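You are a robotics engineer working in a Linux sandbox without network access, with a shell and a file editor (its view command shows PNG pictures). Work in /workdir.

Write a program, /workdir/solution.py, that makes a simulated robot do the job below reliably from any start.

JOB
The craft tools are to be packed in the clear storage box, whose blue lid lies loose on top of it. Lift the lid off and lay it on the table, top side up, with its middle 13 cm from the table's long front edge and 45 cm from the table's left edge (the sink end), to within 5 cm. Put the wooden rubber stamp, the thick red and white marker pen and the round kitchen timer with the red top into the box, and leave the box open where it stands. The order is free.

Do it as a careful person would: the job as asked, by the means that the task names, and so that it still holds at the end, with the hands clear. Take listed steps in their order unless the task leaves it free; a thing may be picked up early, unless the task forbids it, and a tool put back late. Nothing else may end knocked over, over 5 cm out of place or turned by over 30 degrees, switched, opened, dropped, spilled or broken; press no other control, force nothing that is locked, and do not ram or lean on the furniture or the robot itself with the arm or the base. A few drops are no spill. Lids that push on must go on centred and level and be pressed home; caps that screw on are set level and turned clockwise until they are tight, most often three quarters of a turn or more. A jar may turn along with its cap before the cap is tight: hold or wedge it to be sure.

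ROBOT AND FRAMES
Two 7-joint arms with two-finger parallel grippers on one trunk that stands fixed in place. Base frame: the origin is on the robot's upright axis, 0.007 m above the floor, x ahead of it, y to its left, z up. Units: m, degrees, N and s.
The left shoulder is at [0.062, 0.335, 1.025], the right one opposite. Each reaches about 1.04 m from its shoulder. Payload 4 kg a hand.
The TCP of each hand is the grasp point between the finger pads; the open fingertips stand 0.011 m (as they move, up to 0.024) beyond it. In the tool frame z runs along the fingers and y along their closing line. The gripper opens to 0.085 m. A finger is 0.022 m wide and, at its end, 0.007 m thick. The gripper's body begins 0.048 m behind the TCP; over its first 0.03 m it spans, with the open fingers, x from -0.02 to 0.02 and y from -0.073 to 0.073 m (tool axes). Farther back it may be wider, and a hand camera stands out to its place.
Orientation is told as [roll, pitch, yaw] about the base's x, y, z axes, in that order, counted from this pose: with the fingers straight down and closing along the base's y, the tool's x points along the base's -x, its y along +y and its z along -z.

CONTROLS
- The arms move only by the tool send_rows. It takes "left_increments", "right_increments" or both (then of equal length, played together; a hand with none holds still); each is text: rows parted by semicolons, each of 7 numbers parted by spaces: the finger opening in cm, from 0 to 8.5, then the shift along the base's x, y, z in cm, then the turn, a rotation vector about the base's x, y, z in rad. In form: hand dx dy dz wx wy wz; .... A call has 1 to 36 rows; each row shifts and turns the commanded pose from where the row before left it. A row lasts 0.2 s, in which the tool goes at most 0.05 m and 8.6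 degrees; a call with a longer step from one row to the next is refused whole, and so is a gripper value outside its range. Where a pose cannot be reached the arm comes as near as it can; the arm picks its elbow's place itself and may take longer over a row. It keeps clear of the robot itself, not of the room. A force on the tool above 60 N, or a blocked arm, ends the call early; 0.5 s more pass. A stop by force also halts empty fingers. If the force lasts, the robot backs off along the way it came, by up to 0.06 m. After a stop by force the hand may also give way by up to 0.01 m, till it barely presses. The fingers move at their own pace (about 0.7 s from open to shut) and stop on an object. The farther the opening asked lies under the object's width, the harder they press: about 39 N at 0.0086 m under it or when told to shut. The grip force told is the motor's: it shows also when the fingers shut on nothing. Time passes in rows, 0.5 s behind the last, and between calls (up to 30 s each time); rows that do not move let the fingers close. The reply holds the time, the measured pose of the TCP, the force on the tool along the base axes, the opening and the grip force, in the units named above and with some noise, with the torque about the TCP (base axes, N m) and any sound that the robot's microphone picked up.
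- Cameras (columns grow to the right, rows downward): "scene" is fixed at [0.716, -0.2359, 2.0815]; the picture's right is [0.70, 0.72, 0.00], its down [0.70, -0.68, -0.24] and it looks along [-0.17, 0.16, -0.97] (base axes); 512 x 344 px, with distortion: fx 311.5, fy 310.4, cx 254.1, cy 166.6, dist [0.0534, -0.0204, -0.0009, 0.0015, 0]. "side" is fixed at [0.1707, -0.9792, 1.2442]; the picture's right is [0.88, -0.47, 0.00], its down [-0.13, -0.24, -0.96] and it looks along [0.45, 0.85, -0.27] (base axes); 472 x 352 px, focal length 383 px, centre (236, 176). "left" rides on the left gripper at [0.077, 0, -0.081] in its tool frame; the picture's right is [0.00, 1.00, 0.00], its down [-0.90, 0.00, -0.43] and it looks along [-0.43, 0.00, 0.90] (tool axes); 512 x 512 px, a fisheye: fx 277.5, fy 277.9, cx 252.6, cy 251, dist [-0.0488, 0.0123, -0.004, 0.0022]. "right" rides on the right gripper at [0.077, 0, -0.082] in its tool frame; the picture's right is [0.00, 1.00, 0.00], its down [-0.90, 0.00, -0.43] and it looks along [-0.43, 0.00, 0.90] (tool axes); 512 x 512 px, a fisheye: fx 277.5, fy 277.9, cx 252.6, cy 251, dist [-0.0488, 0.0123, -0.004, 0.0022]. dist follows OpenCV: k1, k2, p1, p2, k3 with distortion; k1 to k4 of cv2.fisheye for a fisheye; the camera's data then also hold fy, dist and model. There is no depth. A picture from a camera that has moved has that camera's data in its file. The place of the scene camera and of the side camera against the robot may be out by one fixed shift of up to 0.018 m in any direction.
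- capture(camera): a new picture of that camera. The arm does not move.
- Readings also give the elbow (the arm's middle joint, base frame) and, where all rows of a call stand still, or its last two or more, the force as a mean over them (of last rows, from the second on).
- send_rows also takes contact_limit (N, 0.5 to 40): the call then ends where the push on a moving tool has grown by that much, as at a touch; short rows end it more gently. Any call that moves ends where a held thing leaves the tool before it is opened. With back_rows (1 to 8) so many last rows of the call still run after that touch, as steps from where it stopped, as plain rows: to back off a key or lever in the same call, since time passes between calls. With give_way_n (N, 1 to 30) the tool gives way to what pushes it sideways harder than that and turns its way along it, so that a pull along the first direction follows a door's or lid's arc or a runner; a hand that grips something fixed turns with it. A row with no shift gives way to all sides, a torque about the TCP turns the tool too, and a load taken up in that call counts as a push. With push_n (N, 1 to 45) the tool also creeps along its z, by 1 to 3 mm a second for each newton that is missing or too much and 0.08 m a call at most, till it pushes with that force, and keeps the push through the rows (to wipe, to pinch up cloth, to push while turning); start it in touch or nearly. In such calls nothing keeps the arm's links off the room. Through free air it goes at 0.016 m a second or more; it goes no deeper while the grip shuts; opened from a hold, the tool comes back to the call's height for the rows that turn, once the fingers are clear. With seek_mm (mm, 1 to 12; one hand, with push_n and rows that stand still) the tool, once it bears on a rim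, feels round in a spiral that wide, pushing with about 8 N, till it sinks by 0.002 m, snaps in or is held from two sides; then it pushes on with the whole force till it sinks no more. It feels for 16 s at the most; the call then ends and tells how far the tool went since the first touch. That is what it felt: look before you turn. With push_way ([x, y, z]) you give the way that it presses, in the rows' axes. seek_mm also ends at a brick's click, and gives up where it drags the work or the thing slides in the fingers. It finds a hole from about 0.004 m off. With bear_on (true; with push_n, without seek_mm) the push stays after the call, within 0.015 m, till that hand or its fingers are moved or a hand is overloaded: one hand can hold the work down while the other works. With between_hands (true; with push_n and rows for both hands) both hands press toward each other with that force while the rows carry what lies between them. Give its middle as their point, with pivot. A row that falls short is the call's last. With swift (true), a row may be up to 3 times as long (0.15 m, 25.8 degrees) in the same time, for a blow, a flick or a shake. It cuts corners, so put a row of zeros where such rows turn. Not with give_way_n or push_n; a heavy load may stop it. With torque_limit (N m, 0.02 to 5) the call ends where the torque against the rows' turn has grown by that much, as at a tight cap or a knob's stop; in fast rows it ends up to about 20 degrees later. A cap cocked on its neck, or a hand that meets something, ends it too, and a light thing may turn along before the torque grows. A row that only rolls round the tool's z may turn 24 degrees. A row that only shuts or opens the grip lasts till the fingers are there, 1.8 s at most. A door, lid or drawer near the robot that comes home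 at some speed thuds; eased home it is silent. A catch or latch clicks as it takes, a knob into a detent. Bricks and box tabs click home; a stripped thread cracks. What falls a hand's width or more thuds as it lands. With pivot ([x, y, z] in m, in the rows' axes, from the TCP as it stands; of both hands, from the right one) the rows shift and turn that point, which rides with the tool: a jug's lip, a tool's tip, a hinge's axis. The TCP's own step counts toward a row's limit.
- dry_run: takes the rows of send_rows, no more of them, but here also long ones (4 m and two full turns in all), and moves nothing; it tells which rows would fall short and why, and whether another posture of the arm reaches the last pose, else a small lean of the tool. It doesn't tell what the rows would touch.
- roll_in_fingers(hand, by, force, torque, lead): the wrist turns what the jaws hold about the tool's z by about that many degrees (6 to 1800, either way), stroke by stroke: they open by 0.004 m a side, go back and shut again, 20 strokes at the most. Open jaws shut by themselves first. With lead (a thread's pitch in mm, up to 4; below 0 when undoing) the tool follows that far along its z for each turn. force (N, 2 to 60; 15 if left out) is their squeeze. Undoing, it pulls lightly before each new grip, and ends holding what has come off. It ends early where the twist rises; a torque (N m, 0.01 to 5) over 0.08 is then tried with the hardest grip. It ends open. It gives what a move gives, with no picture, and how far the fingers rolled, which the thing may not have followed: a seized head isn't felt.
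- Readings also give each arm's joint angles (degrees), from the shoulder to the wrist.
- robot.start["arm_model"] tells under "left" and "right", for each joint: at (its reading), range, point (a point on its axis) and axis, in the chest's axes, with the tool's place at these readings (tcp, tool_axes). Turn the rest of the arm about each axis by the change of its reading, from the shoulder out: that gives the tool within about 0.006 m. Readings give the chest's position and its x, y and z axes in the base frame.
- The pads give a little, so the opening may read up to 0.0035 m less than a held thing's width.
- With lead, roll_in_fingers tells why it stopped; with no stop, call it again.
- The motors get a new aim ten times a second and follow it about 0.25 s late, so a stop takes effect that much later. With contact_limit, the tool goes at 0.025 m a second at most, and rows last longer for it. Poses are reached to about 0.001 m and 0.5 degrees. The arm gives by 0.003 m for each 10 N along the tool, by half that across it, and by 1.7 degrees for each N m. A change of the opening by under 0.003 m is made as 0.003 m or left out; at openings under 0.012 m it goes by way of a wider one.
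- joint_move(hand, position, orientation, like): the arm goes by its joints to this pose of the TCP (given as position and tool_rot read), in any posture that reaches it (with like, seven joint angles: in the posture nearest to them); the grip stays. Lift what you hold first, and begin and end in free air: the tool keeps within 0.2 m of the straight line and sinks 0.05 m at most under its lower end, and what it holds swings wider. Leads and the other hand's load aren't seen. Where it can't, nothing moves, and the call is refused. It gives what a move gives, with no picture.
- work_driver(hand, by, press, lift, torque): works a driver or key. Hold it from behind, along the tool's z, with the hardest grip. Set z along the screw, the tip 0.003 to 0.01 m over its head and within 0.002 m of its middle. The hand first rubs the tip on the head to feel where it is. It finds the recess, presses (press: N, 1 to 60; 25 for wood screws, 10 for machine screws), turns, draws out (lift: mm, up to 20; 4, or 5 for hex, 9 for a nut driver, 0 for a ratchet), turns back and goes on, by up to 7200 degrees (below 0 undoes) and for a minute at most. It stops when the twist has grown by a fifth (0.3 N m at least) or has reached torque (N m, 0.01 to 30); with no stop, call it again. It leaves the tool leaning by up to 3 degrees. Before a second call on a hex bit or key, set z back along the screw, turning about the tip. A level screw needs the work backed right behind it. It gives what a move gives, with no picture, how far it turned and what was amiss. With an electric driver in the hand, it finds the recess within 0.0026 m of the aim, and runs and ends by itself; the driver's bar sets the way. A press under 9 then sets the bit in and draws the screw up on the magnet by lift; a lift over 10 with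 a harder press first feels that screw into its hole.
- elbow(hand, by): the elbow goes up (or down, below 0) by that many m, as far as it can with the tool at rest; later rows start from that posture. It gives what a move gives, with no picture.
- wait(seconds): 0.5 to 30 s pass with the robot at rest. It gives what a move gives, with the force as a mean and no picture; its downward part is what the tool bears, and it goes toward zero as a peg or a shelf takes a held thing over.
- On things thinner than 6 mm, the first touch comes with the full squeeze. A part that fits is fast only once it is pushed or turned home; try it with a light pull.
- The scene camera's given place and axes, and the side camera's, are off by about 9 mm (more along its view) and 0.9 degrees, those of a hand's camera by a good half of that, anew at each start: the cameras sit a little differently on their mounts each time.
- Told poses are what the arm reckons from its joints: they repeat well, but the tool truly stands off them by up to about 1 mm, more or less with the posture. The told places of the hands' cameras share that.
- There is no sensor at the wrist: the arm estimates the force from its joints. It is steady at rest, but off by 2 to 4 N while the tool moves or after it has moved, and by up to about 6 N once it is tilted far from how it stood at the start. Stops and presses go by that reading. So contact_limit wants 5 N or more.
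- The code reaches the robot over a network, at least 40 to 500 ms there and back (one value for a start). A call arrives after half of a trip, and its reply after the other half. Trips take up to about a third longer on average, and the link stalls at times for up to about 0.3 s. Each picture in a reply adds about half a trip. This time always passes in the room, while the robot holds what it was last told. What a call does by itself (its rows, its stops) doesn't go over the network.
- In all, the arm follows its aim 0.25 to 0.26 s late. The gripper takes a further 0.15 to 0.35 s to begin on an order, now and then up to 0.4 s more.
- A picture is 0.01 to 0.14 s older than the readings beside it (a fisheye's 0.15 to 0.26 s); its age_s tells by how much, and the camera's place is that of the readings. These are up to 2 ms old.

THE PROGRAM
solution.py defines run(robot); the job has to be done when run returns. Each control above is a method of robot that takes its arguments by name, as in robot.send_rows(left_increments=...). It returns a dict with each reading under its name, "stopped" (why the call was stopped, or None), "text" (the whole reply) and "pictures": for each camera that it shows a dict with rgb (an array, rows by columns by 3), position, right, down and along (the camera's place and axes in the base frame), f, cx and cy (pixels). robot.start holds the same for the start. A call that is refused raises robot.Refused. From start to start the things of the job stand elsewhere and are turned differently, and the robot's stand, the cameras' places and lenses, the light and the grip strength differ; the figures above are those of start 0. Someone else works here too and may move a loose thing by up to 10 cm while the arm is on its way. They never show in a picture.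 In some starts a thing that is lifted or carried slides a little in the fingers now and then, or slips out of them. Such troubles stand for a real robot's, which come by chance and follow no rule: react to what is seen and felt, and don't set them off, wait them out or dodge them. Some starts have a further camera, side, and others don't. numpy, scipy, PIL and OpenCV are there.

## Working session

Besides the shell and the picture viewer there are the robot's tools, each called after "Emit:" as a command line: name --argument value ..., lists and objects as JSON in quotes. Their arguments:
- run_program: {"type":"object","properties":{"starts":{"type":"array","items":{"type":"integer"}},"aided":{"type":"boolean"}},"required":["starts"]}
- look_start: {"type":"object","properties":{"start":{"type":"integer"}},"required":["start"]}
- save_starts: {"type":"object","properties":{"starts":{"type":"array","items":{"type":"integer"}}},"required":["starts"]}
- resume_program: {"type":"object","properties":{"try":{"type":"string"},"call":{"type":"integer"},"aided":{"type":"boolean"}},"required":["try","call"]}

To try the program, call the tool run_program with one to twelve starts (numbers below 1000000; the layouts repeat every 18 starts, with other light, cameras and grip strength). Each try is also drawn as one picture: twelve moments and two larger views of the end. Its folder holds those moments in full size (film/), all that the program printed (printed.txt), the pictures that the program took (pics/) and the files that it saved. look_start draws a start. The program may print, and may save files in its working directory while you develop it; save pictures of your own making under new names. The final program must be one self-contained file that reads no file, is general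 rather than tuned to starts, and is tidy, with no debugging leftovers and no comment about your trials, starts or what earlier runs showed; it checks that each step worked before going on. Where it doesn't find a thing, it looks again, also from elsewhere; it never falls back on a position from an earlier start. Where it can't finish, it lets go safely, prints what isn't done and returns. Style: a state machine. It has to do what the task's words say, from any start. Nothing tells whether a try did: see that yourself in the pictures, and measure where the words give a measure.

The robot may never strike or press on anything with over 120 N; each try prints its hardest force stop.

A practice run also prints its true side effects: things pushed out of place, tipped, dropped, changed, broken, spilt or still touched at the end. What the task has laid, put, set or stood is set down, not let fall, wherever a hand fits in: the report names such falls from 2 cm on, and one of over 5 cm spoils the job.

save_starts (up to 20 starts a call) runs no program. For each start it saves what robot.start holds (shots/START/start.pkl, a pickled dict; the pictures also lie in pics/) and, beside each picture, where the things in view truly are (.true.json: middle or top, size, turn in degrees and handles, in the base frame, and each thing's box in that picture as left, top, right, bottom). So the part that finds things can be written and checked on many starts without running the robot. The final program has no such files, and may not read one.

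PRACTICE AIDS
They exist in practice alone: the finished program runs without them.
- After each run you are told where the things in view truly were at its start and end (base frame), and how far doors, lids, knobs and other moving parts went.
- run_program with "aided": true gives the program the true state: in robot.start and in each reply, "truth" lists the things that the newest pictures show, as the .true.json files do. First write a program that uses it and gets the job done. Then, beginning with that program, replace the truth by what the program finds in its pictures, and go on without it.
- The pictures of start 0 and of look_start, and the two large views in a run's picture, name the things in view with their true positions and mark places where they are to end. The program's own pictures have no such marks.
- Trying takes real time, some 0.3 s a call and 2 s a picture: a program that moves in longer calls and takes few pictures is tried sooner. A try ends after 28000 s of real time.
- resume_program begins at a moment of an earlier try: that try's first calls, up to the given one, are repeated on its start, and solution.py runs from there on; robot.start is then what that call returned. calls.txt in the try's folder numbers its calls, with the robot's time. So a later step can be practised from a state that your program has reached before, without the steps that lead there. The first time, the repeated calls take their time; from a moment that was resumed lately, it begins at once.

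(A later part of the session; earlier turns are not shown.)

View /tmp/m_scene0.png

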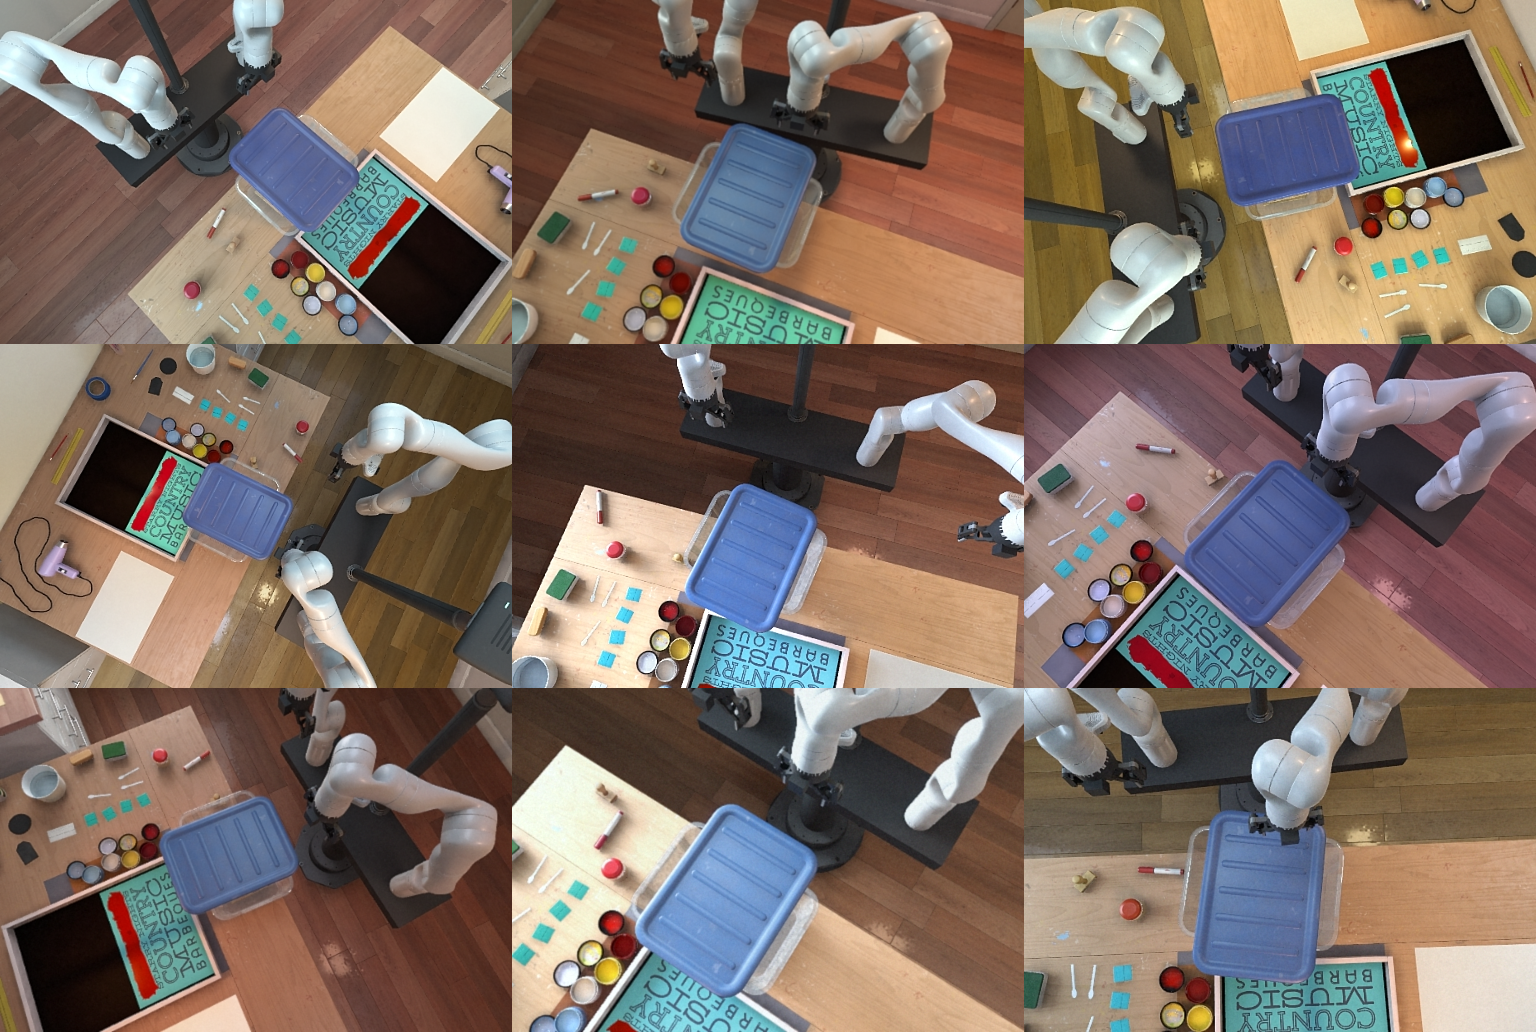

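View /tmp/m_scene1.png

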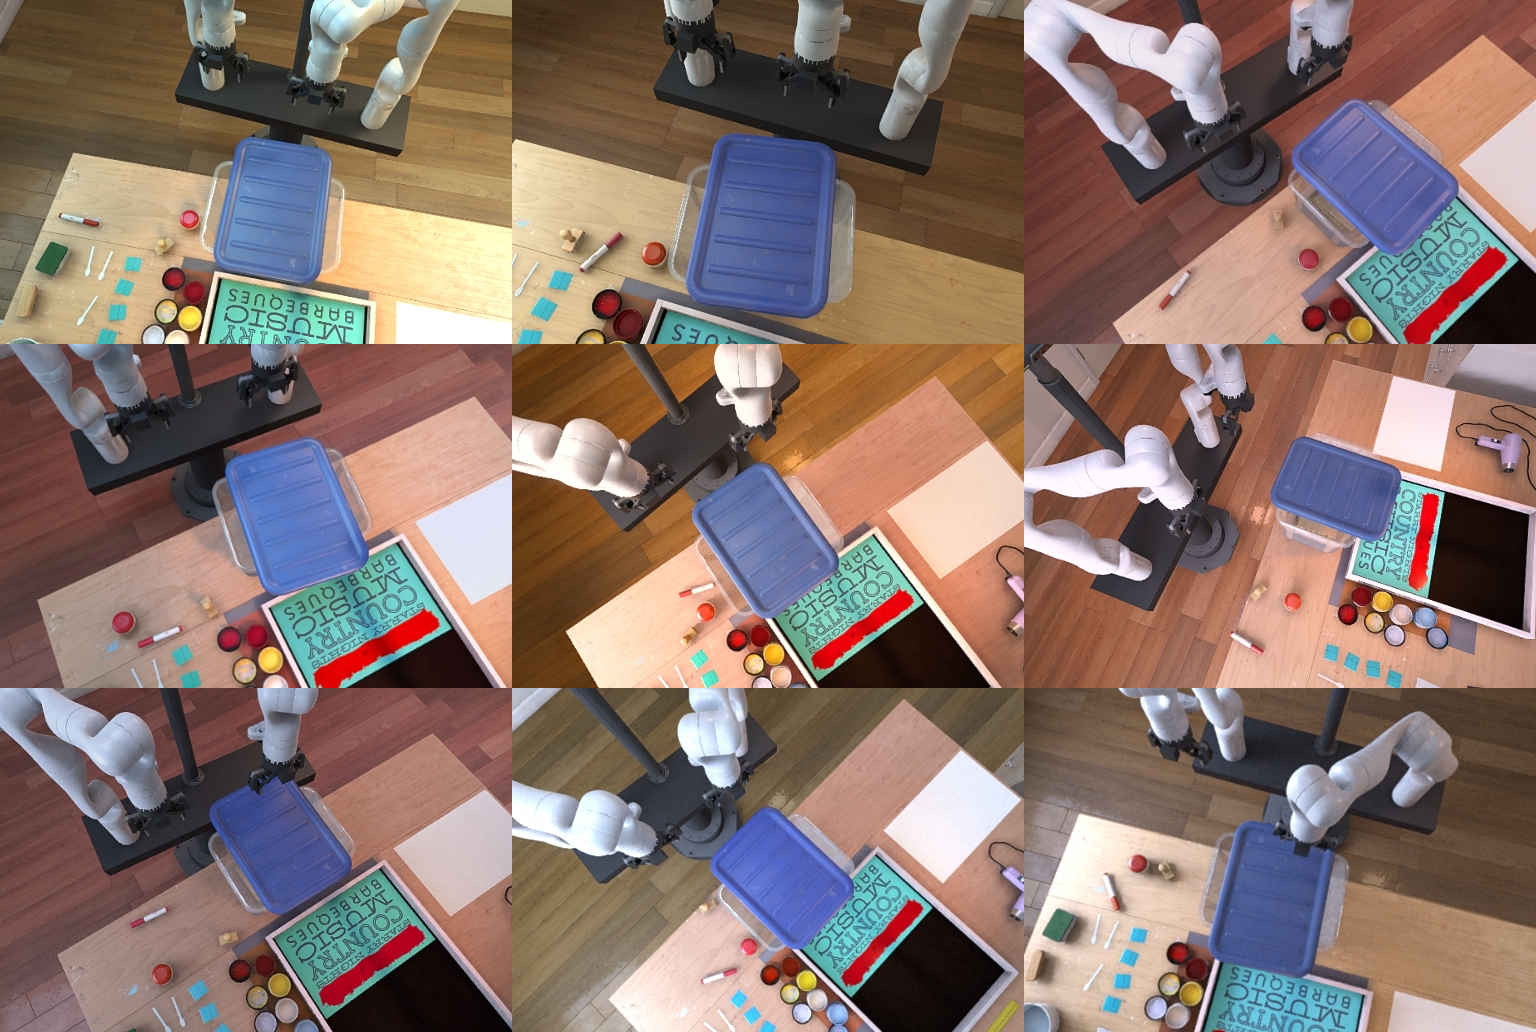

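View /tmp/m_side0.png

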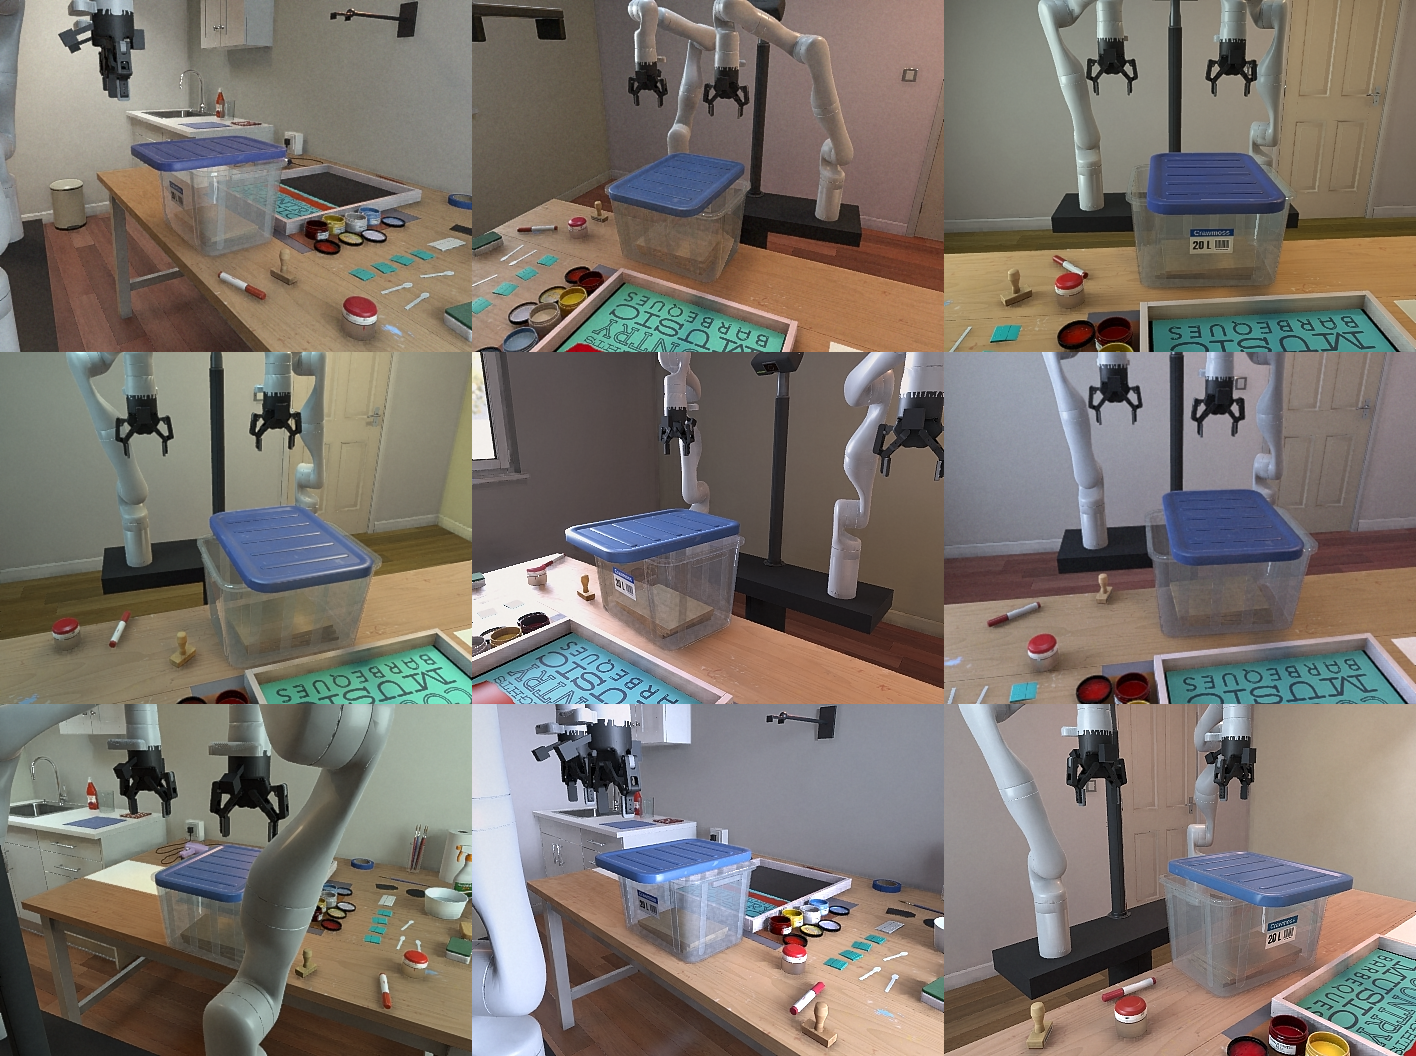

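View /tmp/m_side1.png

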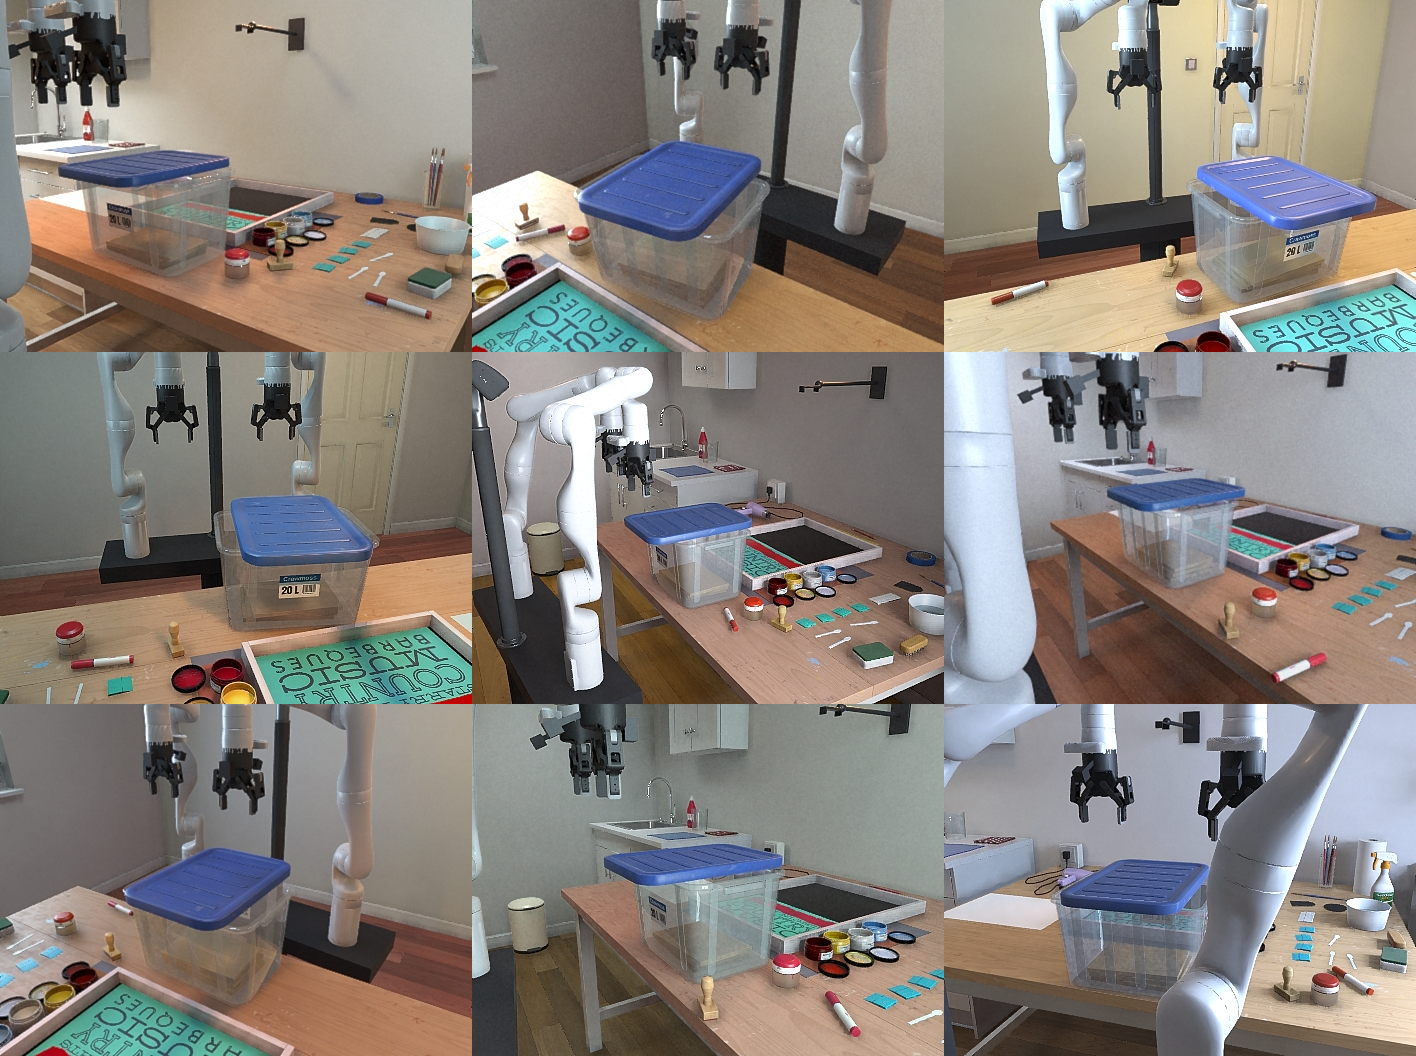

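View /tmp/m_right0.png

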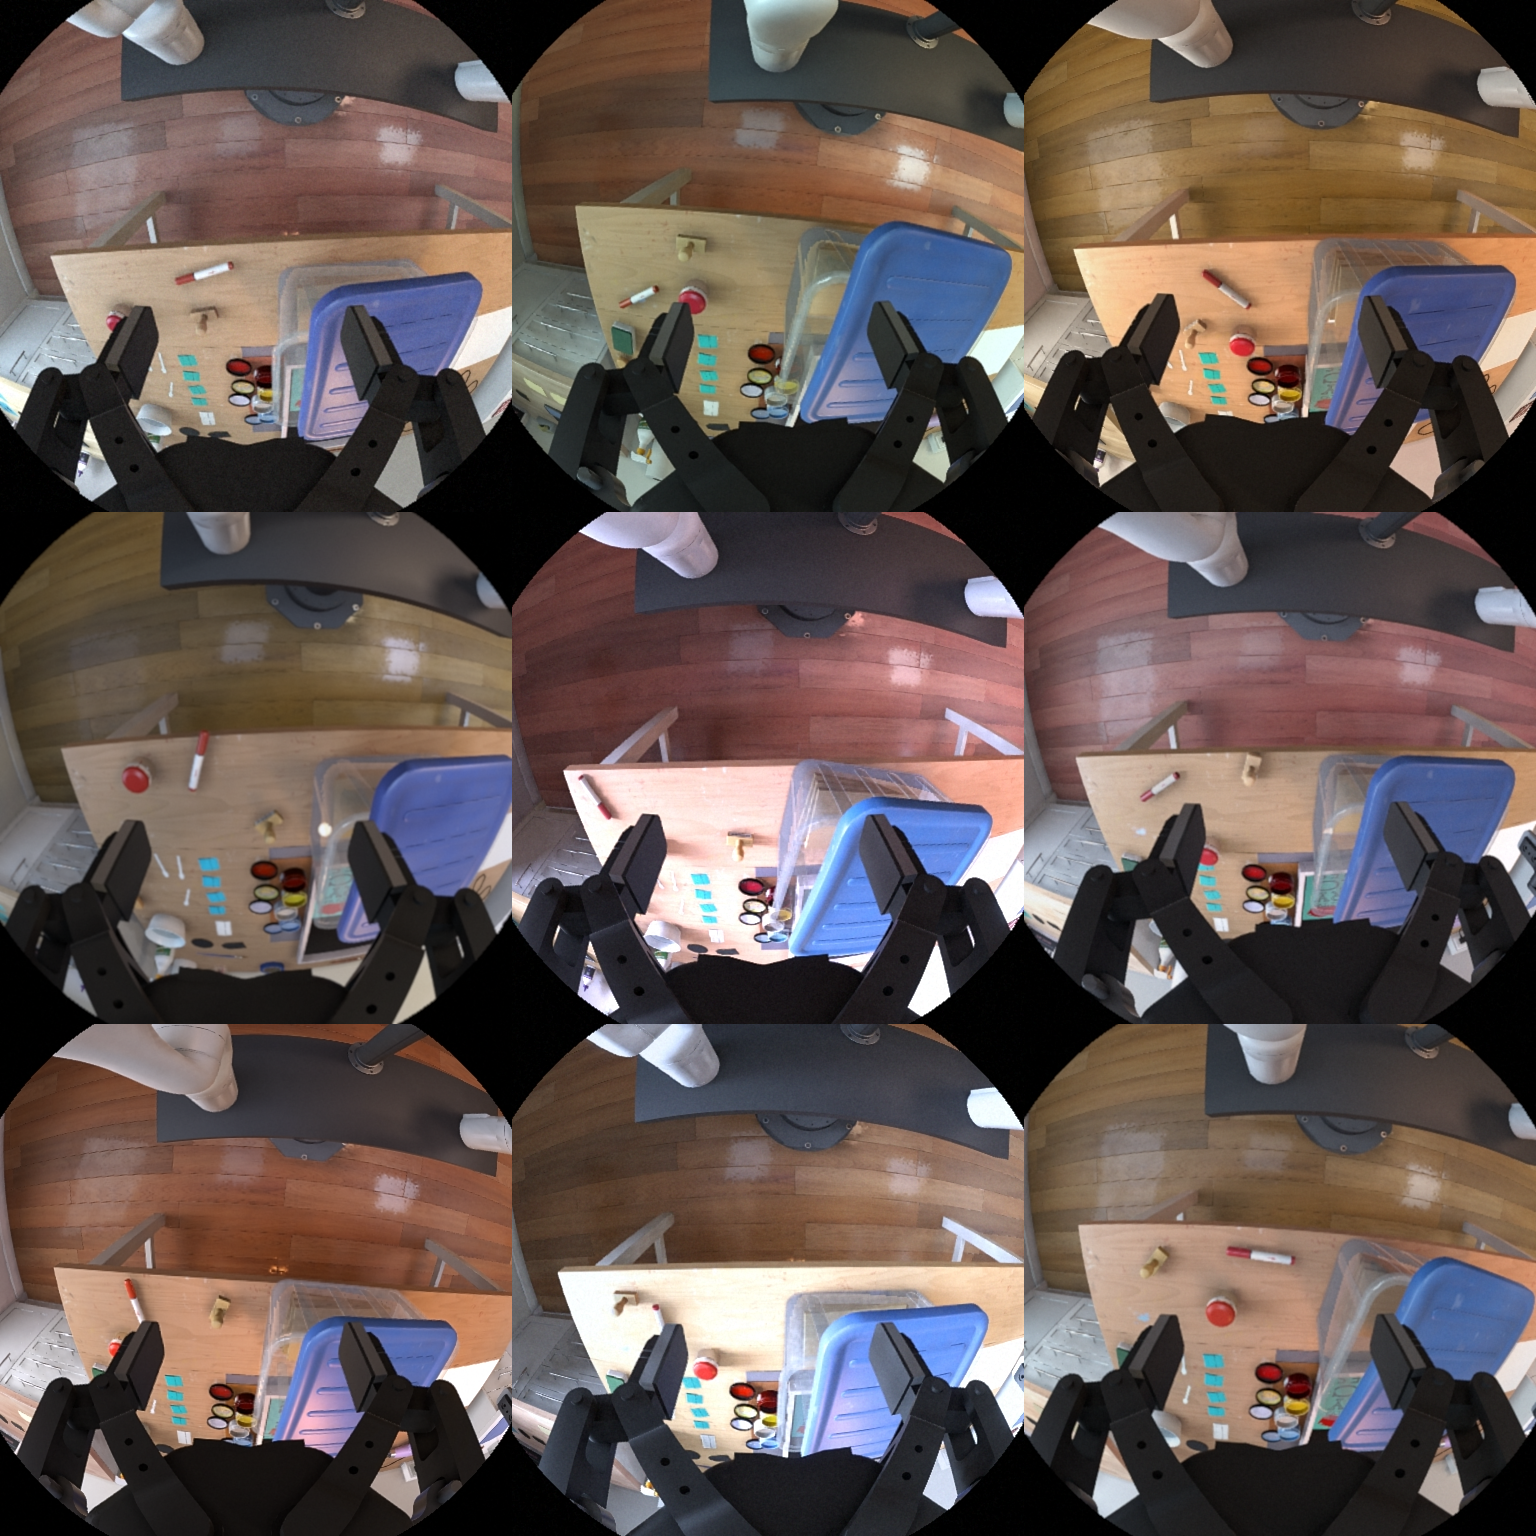

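```bash
mkdir -p /workdir/dev && cd /workdir && cat > dev/xlib.py <<'E'
import numpy as np, cv2, pickle
from scipy.spatial.transform import Rotation as Rot
DOWN=np.diag([-1.,1.,-1.])
def rpy2R(rpy): return Rot.from_euler('xyz',rpy,degrees=True).as_matrix()@DOWN
def R2rpy(R): return Rot.from_matrix(R@DOWN).as_euler('xyz',degrees=True)
class X:
    def __init__(s,robot):
        s.r=robot; s.last=robot.start; s.grip={'left':8.5,'right':8.5}; s.n=0
        for h in s.grip:
            if s.last[h+'_grasp_force']>5: s.grip[h]=0
            else: s.grip[h]=min(8.5,s.last[h+'_opening']*100)
    def pose(s,h): return np.array(s.last[h+'_position']), rpy2R(s.last[h+'_tool_rot'])
    def rows(s,h,p,R,step=0.04,ang=8):
        p0,R0=s.pose(h)
        if R is None: R=R0
        d=np.array(p)-p0; w=Rot.from_matrix(R@R0.T).as_rotvec()
        n=int(max(1,np.ceil(np.linalg.norm(d)/step),np.ceil(np.degrees(np.linalg.norm(w))/ang)))
        return ['%.2f %.4f %.4f %.4f %.5f %.5f %.5f'%(s.grip[h],*(d/n*100),*(w/n))]*n
    def move(s,h,p,R=None,step=0.04,ang=8,**kw):
        rows=s.rows(h,p,R,step,ang)
        for i in range(0,len(rows),36):
            s.last=s.r.send_rows(**{h+'_increments':'; '.join(rows[i:i+36])},**kw)
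            if s.last['stopped']: break
        s.show(h,'move')
        return s.last['stopped']
    def show(s,h,tag=''):
        l=s.last
        print(tag,h,'t',l['time_s'],l[h+'_position'],l[h+'_tool_rot'],'F',l[h+'_wrist_force'],'M',l[h+'_moment'],'open',l[h+'_opening'],l[h+'_grasp_force'],'q',l[h+'_joint angles'],l['stopped'] or '')
    def jaw(s,h,cm,n=1):
        s.grip[h]=cm
        s.last=s.r.send_rows(**{h+'_increments':'; '.join(['%.2f 0 0 0 0 0 0'%cm]*n)}); s.show(h,'jaw')
    def jm(s,h,p,R,like=None):
        kw={} if like is None else {'like':[float(a) for a in like]}
        s.last=s.r.joint_move(hand=h,position=[float(a) for a in p],orientation=[float(a) for a in R2rpy(R)],**kw); s.show(h,'jm')
    def cap(s,c):
        r=s.r.capture(camera=c); s.last=r
        return r
def tr(rep): return {t['name']:t for t in rep['truth']}
E
cat > dev/e1.py <<'E'
def run(robot):
    x=X(robot)
    print(robot.start['truth'])
    print([a for a in dir(robot) if not a.startswith('_')])
    T=robot.start['truth']
    if isinstance(T,dict): T=T['things']
    T={t['name']:t for t in T}
    x.move('right',[0.5,-0.4,1.15],rpy2R([0,0,0]))
    print(x.last['text']); print(x.last.keys(), x.last['pictures'].keys())
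    x.move('right',[0.65,-0.4,1.05],rpy2R([0,15,0])); x.cap('right')
    for n in ['kitchen timer','rubber stamp','marker pen']:
        c=np.array(T[n]['centre'])
        x.move('right',[c[0]+0.03,c[1],0.92],rpy2R([0,0,0])); x.cap('right')
        x.move('right',[c[0]+0.02,c[1],0.885],rpy2R([0,0,0])); x.cap('right')
        x.move('right',[c[0],c[1],0.92],rpy2R([0,0,0]))
    c=np.array(T['kitchen timer']['centre'])
    x.move('right',[c[0],c[1],0.92],rpy2R([0,0,0]))
    x.move('right',[c[0]-0.03,c[1],0.885],rpy2R([0,-35,0])); x.cap('right')
    c=np.array(T['rubber stamp']['centre'])
    x.move('right',[c[0]-0.04,c[1],0.9],rpy2R([0,-35,0])); x.cap('right')
    x.move('right',[0.55,-0.45,1.1],rpy2R([0,0,0]))
    L=T['box lid']; c=np.array(L['centre']); a=np.radians(L['yaw']); u=np.array([np.cos(a),np.sin(a),0]); v=np.array([-u[1],u[0],0])
    R=rpy2R([0,0,L['yaw']])
    x.move('left',c+v*0.145+[0,0,0.12],R); x.cap('left')
    x.jaw('left',0)
    for d in [0.09,0.105,0.115,0.125,0.135,0.145]:
        p=c+v*d+u*0.03+[0,0,0.045]
        x.move('left',p,R)
        x.move('left',p-[0,0,0.04],R,step=0.002,contact_limit=5)
        print(d,'touch')
        x.move('left',p,R)
    print(x.last['text'])
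E
cat dev/xlib.py dev/e1.py > solution.py
```

```text
(no output)
```

Emit:
run_program --starts '[0]' --aided true

```text
start 0: the program crashed; ended at 6 s after 3 calls; force stops 0; side effects: none; picture: runs/002_start0/film.png
truly, at the start (base frame, m): box lid middle [0.617, 0.035, 1.026], turned 3.0 degrees; kitchen timer middle [0.672, -0.531, 0.789], turned -29.0 degrees; storage box middle [0.637, 0.036, 0.893], turned -87.0 degrees; rubber stamp middle [0.657, -0.308, 0.811], turned 103.0 degrees; marker pen middle [0.544, -0.3, 0.781], turned -71.0 degrees
truly, at the end (base frame, m): box lid middle [0.617, 0.035, 1.026], turned 3.0 degrees; kitchen timer middle [0.672, -0.531, 0.789], turned -29.0 degrees; storage box middle [0.637, 0.036, 0.893], turned -87.0 degrees; rubber stamp middle [0.657, -0.308, 0.811], turned 103.0 degrees; marker pen middle [0.544, -0.3, 0.781], turned -71.0 degrees; dial middle [0.672, -0.531, 0.82], turned to 0.0 degrees (shut 0.0, open 355.0); small squeegee middle [0.839, -0.379, 0.775], turned 97.0 degrees; stir stick middle [0.863, -0.463, 0.773], turned -3.0 degrees; stir stick middle [0.861, -0.518, 0.773], turned 10.0 degrees; red paste lid middle [0.854, -0.235, 0.781], turned -87.0 degrees; small squeegee middle [0.914, -0.38, 0.775], turned 85.0 degrees; board sponge middle [0.882, -0.627, 0.788]
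truly, parts that move: dial turns from 0 (shut) to 355 (open) degrees: 0 at the start, 0 to 0 on the way, 0 at the end
5]}, {'name': 'marker pen', 'centre': [0.544, -0.3, 0.781], 'size': [0.135, 0.02, 0.018], 'yaw': -71.0, 'tilt': 0, 'foot_top_z': [0.772, 0.79]}]
['Refused', 'start']
move right t 3.0 [0.4998, -0.4005, 1.1505] [0.2, 0.0, 0.0] F [2.0, 2.1, -0.6] M [-0.43, 0.22, 0.01] open 0.0853 0.1 q [-35.4, 23.8, -44.9, 63.8, 16.5, 98.5, 175.5] 
time_s: 3.0
left_position: [0.3629, 0.1005, 1.2051]
left_tool_rot: [0.0, -0.2, -0.2]
left_wrist_force: [-0.5, 1.6, -0.8]
left_moment: [-0.21, -0.09, 0.06]
left_opening: 0.0853
left_grasp_force: 0.1
left_joint angles: [25.3, 10.9, -15.8, 65.5, 3.2, 103.9, 140.1]
left_elbow: [0.1329, 0.3021, 1.4379]
right_position: [0.4998, -0.4005, 1.1505]
right_tool_rot: [0.2, 0.0, 0.0]
right_wrist_force: [2.0, 2.1, -0.6]
right_moment: [-0.43, 0.22, 0.01]
right_opening: 0.0853
right_grasp_force: 0.1
right_joint angles: [-35.4, 23.8, -44.9, 63.8, 16.5, 98.5, 175.5]
right_elbow: [0.1911, -0.432, 1.4119]
right joints allow a turn about the tool's z of: [360.0, 0.0]
chest position: [-0.0, 0.0002, 1.0249]
chest axes: [[1.0, 0.0, 0.0001], [0.0, 1.0, -0.0001], [-0.0001, 0.0001, 1.0]]
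dict_keys(['stopped', 'text', 'time_s', 'left_position', 'left_tool_rot', 'left_wrist_force', 'left_moment', 'left_opening', 'left_grasp_force', 'left_joint angles', 'left_elbow', 'right_position', 'right_tool_rot', 'right_wrist_force', 'right_moment', 'right_opening', 'right_grasp_force', 'right_joint angles', 'right_elbow', "right joints allow a turn about the tool's z of", 'chest position', 'chest axes', 'truth', 'pictures']) dict_keys([])
move right t 5.0 [0.6178, -0.3993, 1.0674] [-0.2, 11.7, -0.2] F [0.8, 2.5, -2.0] M [-0.48, 0.22, -0.01] open 0.0853 0.0 q [-15.3, 53.2, -44.7, 27.0, 35.2, 117.6, 175.5] 
Traceback (most recent call last):
  File "solution.py", line 51, in run
    x.move('right',[c[0]+0.03,c[1],0.92],rpy2R([0,0,0])); x.cap('right')
    ~~~~~~^^^^^^^^^^^^^^^^^^^^^^^^^^^^^^^^^^^^^^^^^^^^^^
  File "solution.py", line 20, in move
    rows=s.rows(h,p,R,step,ang)
  File "solution.py", line 14, in rows
    p0,R0=s.pose(h)
          ~~~~~~^^^
  File "solution.py", line 12, in pose
    def pose(s,h): return np.array(s.last[h+'_position']), rpy2R(s.last[h+'_tool_rot'])
                                   ~~~~~~^^^^^^^^^^^^^^^
KeyError: 'right_position'
```

```bash
cd /workdir && sed -i 's/r=s.r.capture(camera=c); s.last=r/r=s.r.capture(camera=c)/' dev/xlib.py && cat > dev/e1.py <<'E'
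def run(robot):
    x=X(robot)
    T=tr(robot.start)
    x.move('right',[0.5,-0.4,1.15],rpy2R([0,0,-90]))
    R=rpy2R([0,15,-180])
    x.move('right',[0.6,-0.4,1.1],R); r=x.cap('right'); print(r.keys(), r['text'])
    for t in r['truth']: print(t)
    for n in ['kitchen timer','rubber stamp','marker pen']:
        c=np.array(T[n]['centre'])
        x.move('right',[c[0]-0.02,c[1],0.95],R); x.cap('right')
        x.move('right',[c[0]-0.02,c[1],0.885],R); r=x.cap('right')
        x.move('right',[c[0],c[1],0.92],R)
        if n=='kitchen timer':
            for t in r['truth']: print(t)
    c=np.array(T['kitchen timer']['centre'])
    R=rpy2R([0,-35,-90])
    x.move('right',[c[0],c[1]+0.05,0.92],R)
    x.move('right',[c[0],c[1]+0.05,0.87],R); x.cap('right')
    x.move('right',[0.55,-0.45,1.1],rpy2R([0,0,-90]))
    print(robot.dry_run(right_increments='8.5 10 0 0 0 0 0; 8.5 10 0 0 0 0 0; 8.5 10 0 0 0 0 0'))
    print(robot.dry_run(right_increments='8.5 1 0 0 0 0 0'))
    L=T['box lid']; c=np.array(L['centre']); a=np.radians(L['yaw']); u=np.array([np.cos(a),np.sin(a),0]); v=np.array([-u[1],u[0],0])
    R=rpy2R([0,0,L['yaw']])
    x.move('left',c+v*0.145+[0,0,0.12],R); x.cap('left')
    x.jaw('left',0)
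    for d in [0.09,0.105,0.115,0.125,0.135,0.145]:
        p=c+v*d+u*0.03+[0,0,0.045]
        x.move('left',p,R)
        x.move('left',p-[0,0,0.04],R,step=0.002,contact_limit=5)
        print(d,'touch')
        x.move('left',p,R)
E
cat dev/xlib.py dev/e1.py > solution.py
```

```text
(no output)
```

Emit:
run_program --starts '[0]' --aided true

```text
start 0: the program ran to its end; ended at 71 s after 45 calls; force stops 0; side effects: none; picture: runs/003_start0/film.png
truly, at the start (base frame, m): box lid middle [0.617, 0.035, 1.026], turned 3.0 degrees; kitchen timer middle [0.672, -0.531, 0.789], turned -29.0 degrees; storage box middle [0.637, 0.036, 0.893], turned -87.0 degrees; rubber stamp middle [0.657, -0.308, 0.811], turned 103.0 degrees; marker pen middle [0.544, -0.3, 0.781], turned -71.0 degrees
truly, at the end (base frame, m): box lid middle [0.617, 0.035, 1.026], turned 3.0 degrees; kitchen timer middle [0.672, -0.531, 0.789], turned -29.0 degrees; storage box middle [0.637, 0.036, 0.893], turned -87.0 degrees; rubber stamp middle [0.657, -0.308, 0.811], turned 103.0 degrees; marker pen middle [0.544, -0.3, 0.781], turned -71.0 degrees; plywood blank middle [0.629, 0.027, 0.806], turned -84.0 degrees; plywood blank middle [0.633, 0.035, 0.794], turned -87.0 degrees; dial middle [0.672, -0.531, 0.82], turned to 0.0 degrees (shut 0.0, open 355.0); plywood blank middle [0.636, 0.044, 0.782], turned -90.0 degrees; screen transfer middle [0.954, 0.152, 0.782], its own corners [[0.795, 0.373, 0.782], [0.819, -0.083, 0.782], [1.113, -0.068, 0.782], [1.089, 0.388, 0.782]], 99% lying open; small squeegee middle [0.839, -0.379, 0.775], turned 97.0 degrees
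truly, parts that move: dial turns from 0 (shut) to 355 (open) degrees: 0 at the start, 0 to 0 on the way, 0 at the end
3.7, 45.5, -11.4, 33.9, 8.2, 100.7, 156.9] 
move left t 54.8 [0.6404, 0.1514, 1.0573] [-0.1, -0.4, 3.0] F [0.7, 0.6, -1.7] M [0.03, 0.19, 0.25] open 0.0 28.7 q [13.3, 44.9, -11.6, 38.0, 8.3, 97.3, 156.5] stopped in row 11 (left hand): the force on the tool changed by as much as was asked; the commanded pose now lies on the row's line, as far along as the tool got
0.115 touch
move left t 55.9 [0.6408, 0.1514, 1.0701] [0.0, 0.4, 3.0] F [2.1, -2.4, -2.2] M [0.45, 0.37, 0.05] open 0.0 30.4 q [13.7, 46.3, -11.5, 32.7, 8.3, 101.8, 156.9] 
move left t 57.1 [0.6403, 0.1613, 1.0716] [0.3, 0.0, 3.0] F [-1.4, -1.5, -2.0] M [0.26, -0.32, 0.1] open 0.0 30.0 q [12.8, 45.2, -11.5, 34.6, 8.6, 100.7, 157.6] 
move left t 59.8 [0.6405, 0.1613, 1.0612] [0.3, 0.0, 3.0] F [1.1, -0.2, -1.0] M [0.09, 0.2, 0.15] open 0.0 29.8 q [12.6, 44.9, -11.7, 37.1, 8.6, 98.6, 157.3] stopped in row 9 (left hand): the force on the tool changed by as much as was asked; the commanded pose now lies on the row's line, as far along as the tool got
0.125 touch
move left t 61.0 [0.6404, 0.1617, 1.071] [-0.4, 0.0, 3.0] F [1.6, 0.7, -1.5] M [-0.12, 0.24, -0.03] open 0.0 30.1 q [12.3, 45.0, -12.0, 35.2, 8.2, 100.2, 157.6] 
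move left t 62.2 [0.6399, 0.1716, 1.0713] [0.2, -0.2, 3.0] F [0.3, -0.8, 0.4] M [0.14, -0.09, 0.02] open 0.0 30.6 q [11.6, 44.3, -11.9, 36.5, 8.6, 99.6, 158.2] 
move left t 64.7 [0.6401, 0.1712, 1.0614] [0.3, 0.0, 3.0] F [0.9, -0.5, -0.5] M [0.08, 0.03, 0.24] open 0.0 30.4 q [11.5, 44.2, -12.0, 38.6, 8.7, 97.8, 158.0] stopped in row 8 (left hand): the force on the tool changed by as much as was asked; the commanded pose now lies on the row's line, as far along as the tool got
0.135 touch
move left t 65.9 [0.6401, 0.1716, 1.0713] [-0.4, 0.0, 3.0] F [0.7, -1.0, -0.7] M [0.2, -0.02, 0.07] open 0.0 29.9 q [11.2, 44.2, -12.2, 36.6, 8.2, 99.5, 158.4] 
move left t 67.0 [0.6393, 0.1812, 1.07] [0.3, 0.0, 3.0] F [1.0, -0.7, 0.1] M [0.18, -0.03, 0.17] open 0.0 30.3 q [10.6, 43.8, -12.1, 37.7, 8.7, 99.1, 159.0] 
move left t 69.7 [0.6392, 0.1811, 1.0614] [0.3, 0.0, 3.0] F [0.0, 0.1, -0.2] M [0.09, -0.08, 0.23] open 0.0 29.8 q [10.4, 43.5, -12.2, 39.9, 8.8, 97.2, 158.8] stopped in row 8 (left hand): the force on the tool changed by as much as was asked; the commanded pose now lies on the row's line, as far along as the tool got
0.145 touch
move left t 70.7 [0.6391, 0.1812, 1.0709] [-0.4, 0.0, 3.0] F [0.3, -0.8, -0.1] M [0.25, 0.05, -0.08] open 0.0 29.8 q [10.1, 43.5, -12.5, 38.2, 8.3, 98.7, 159.1]
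```

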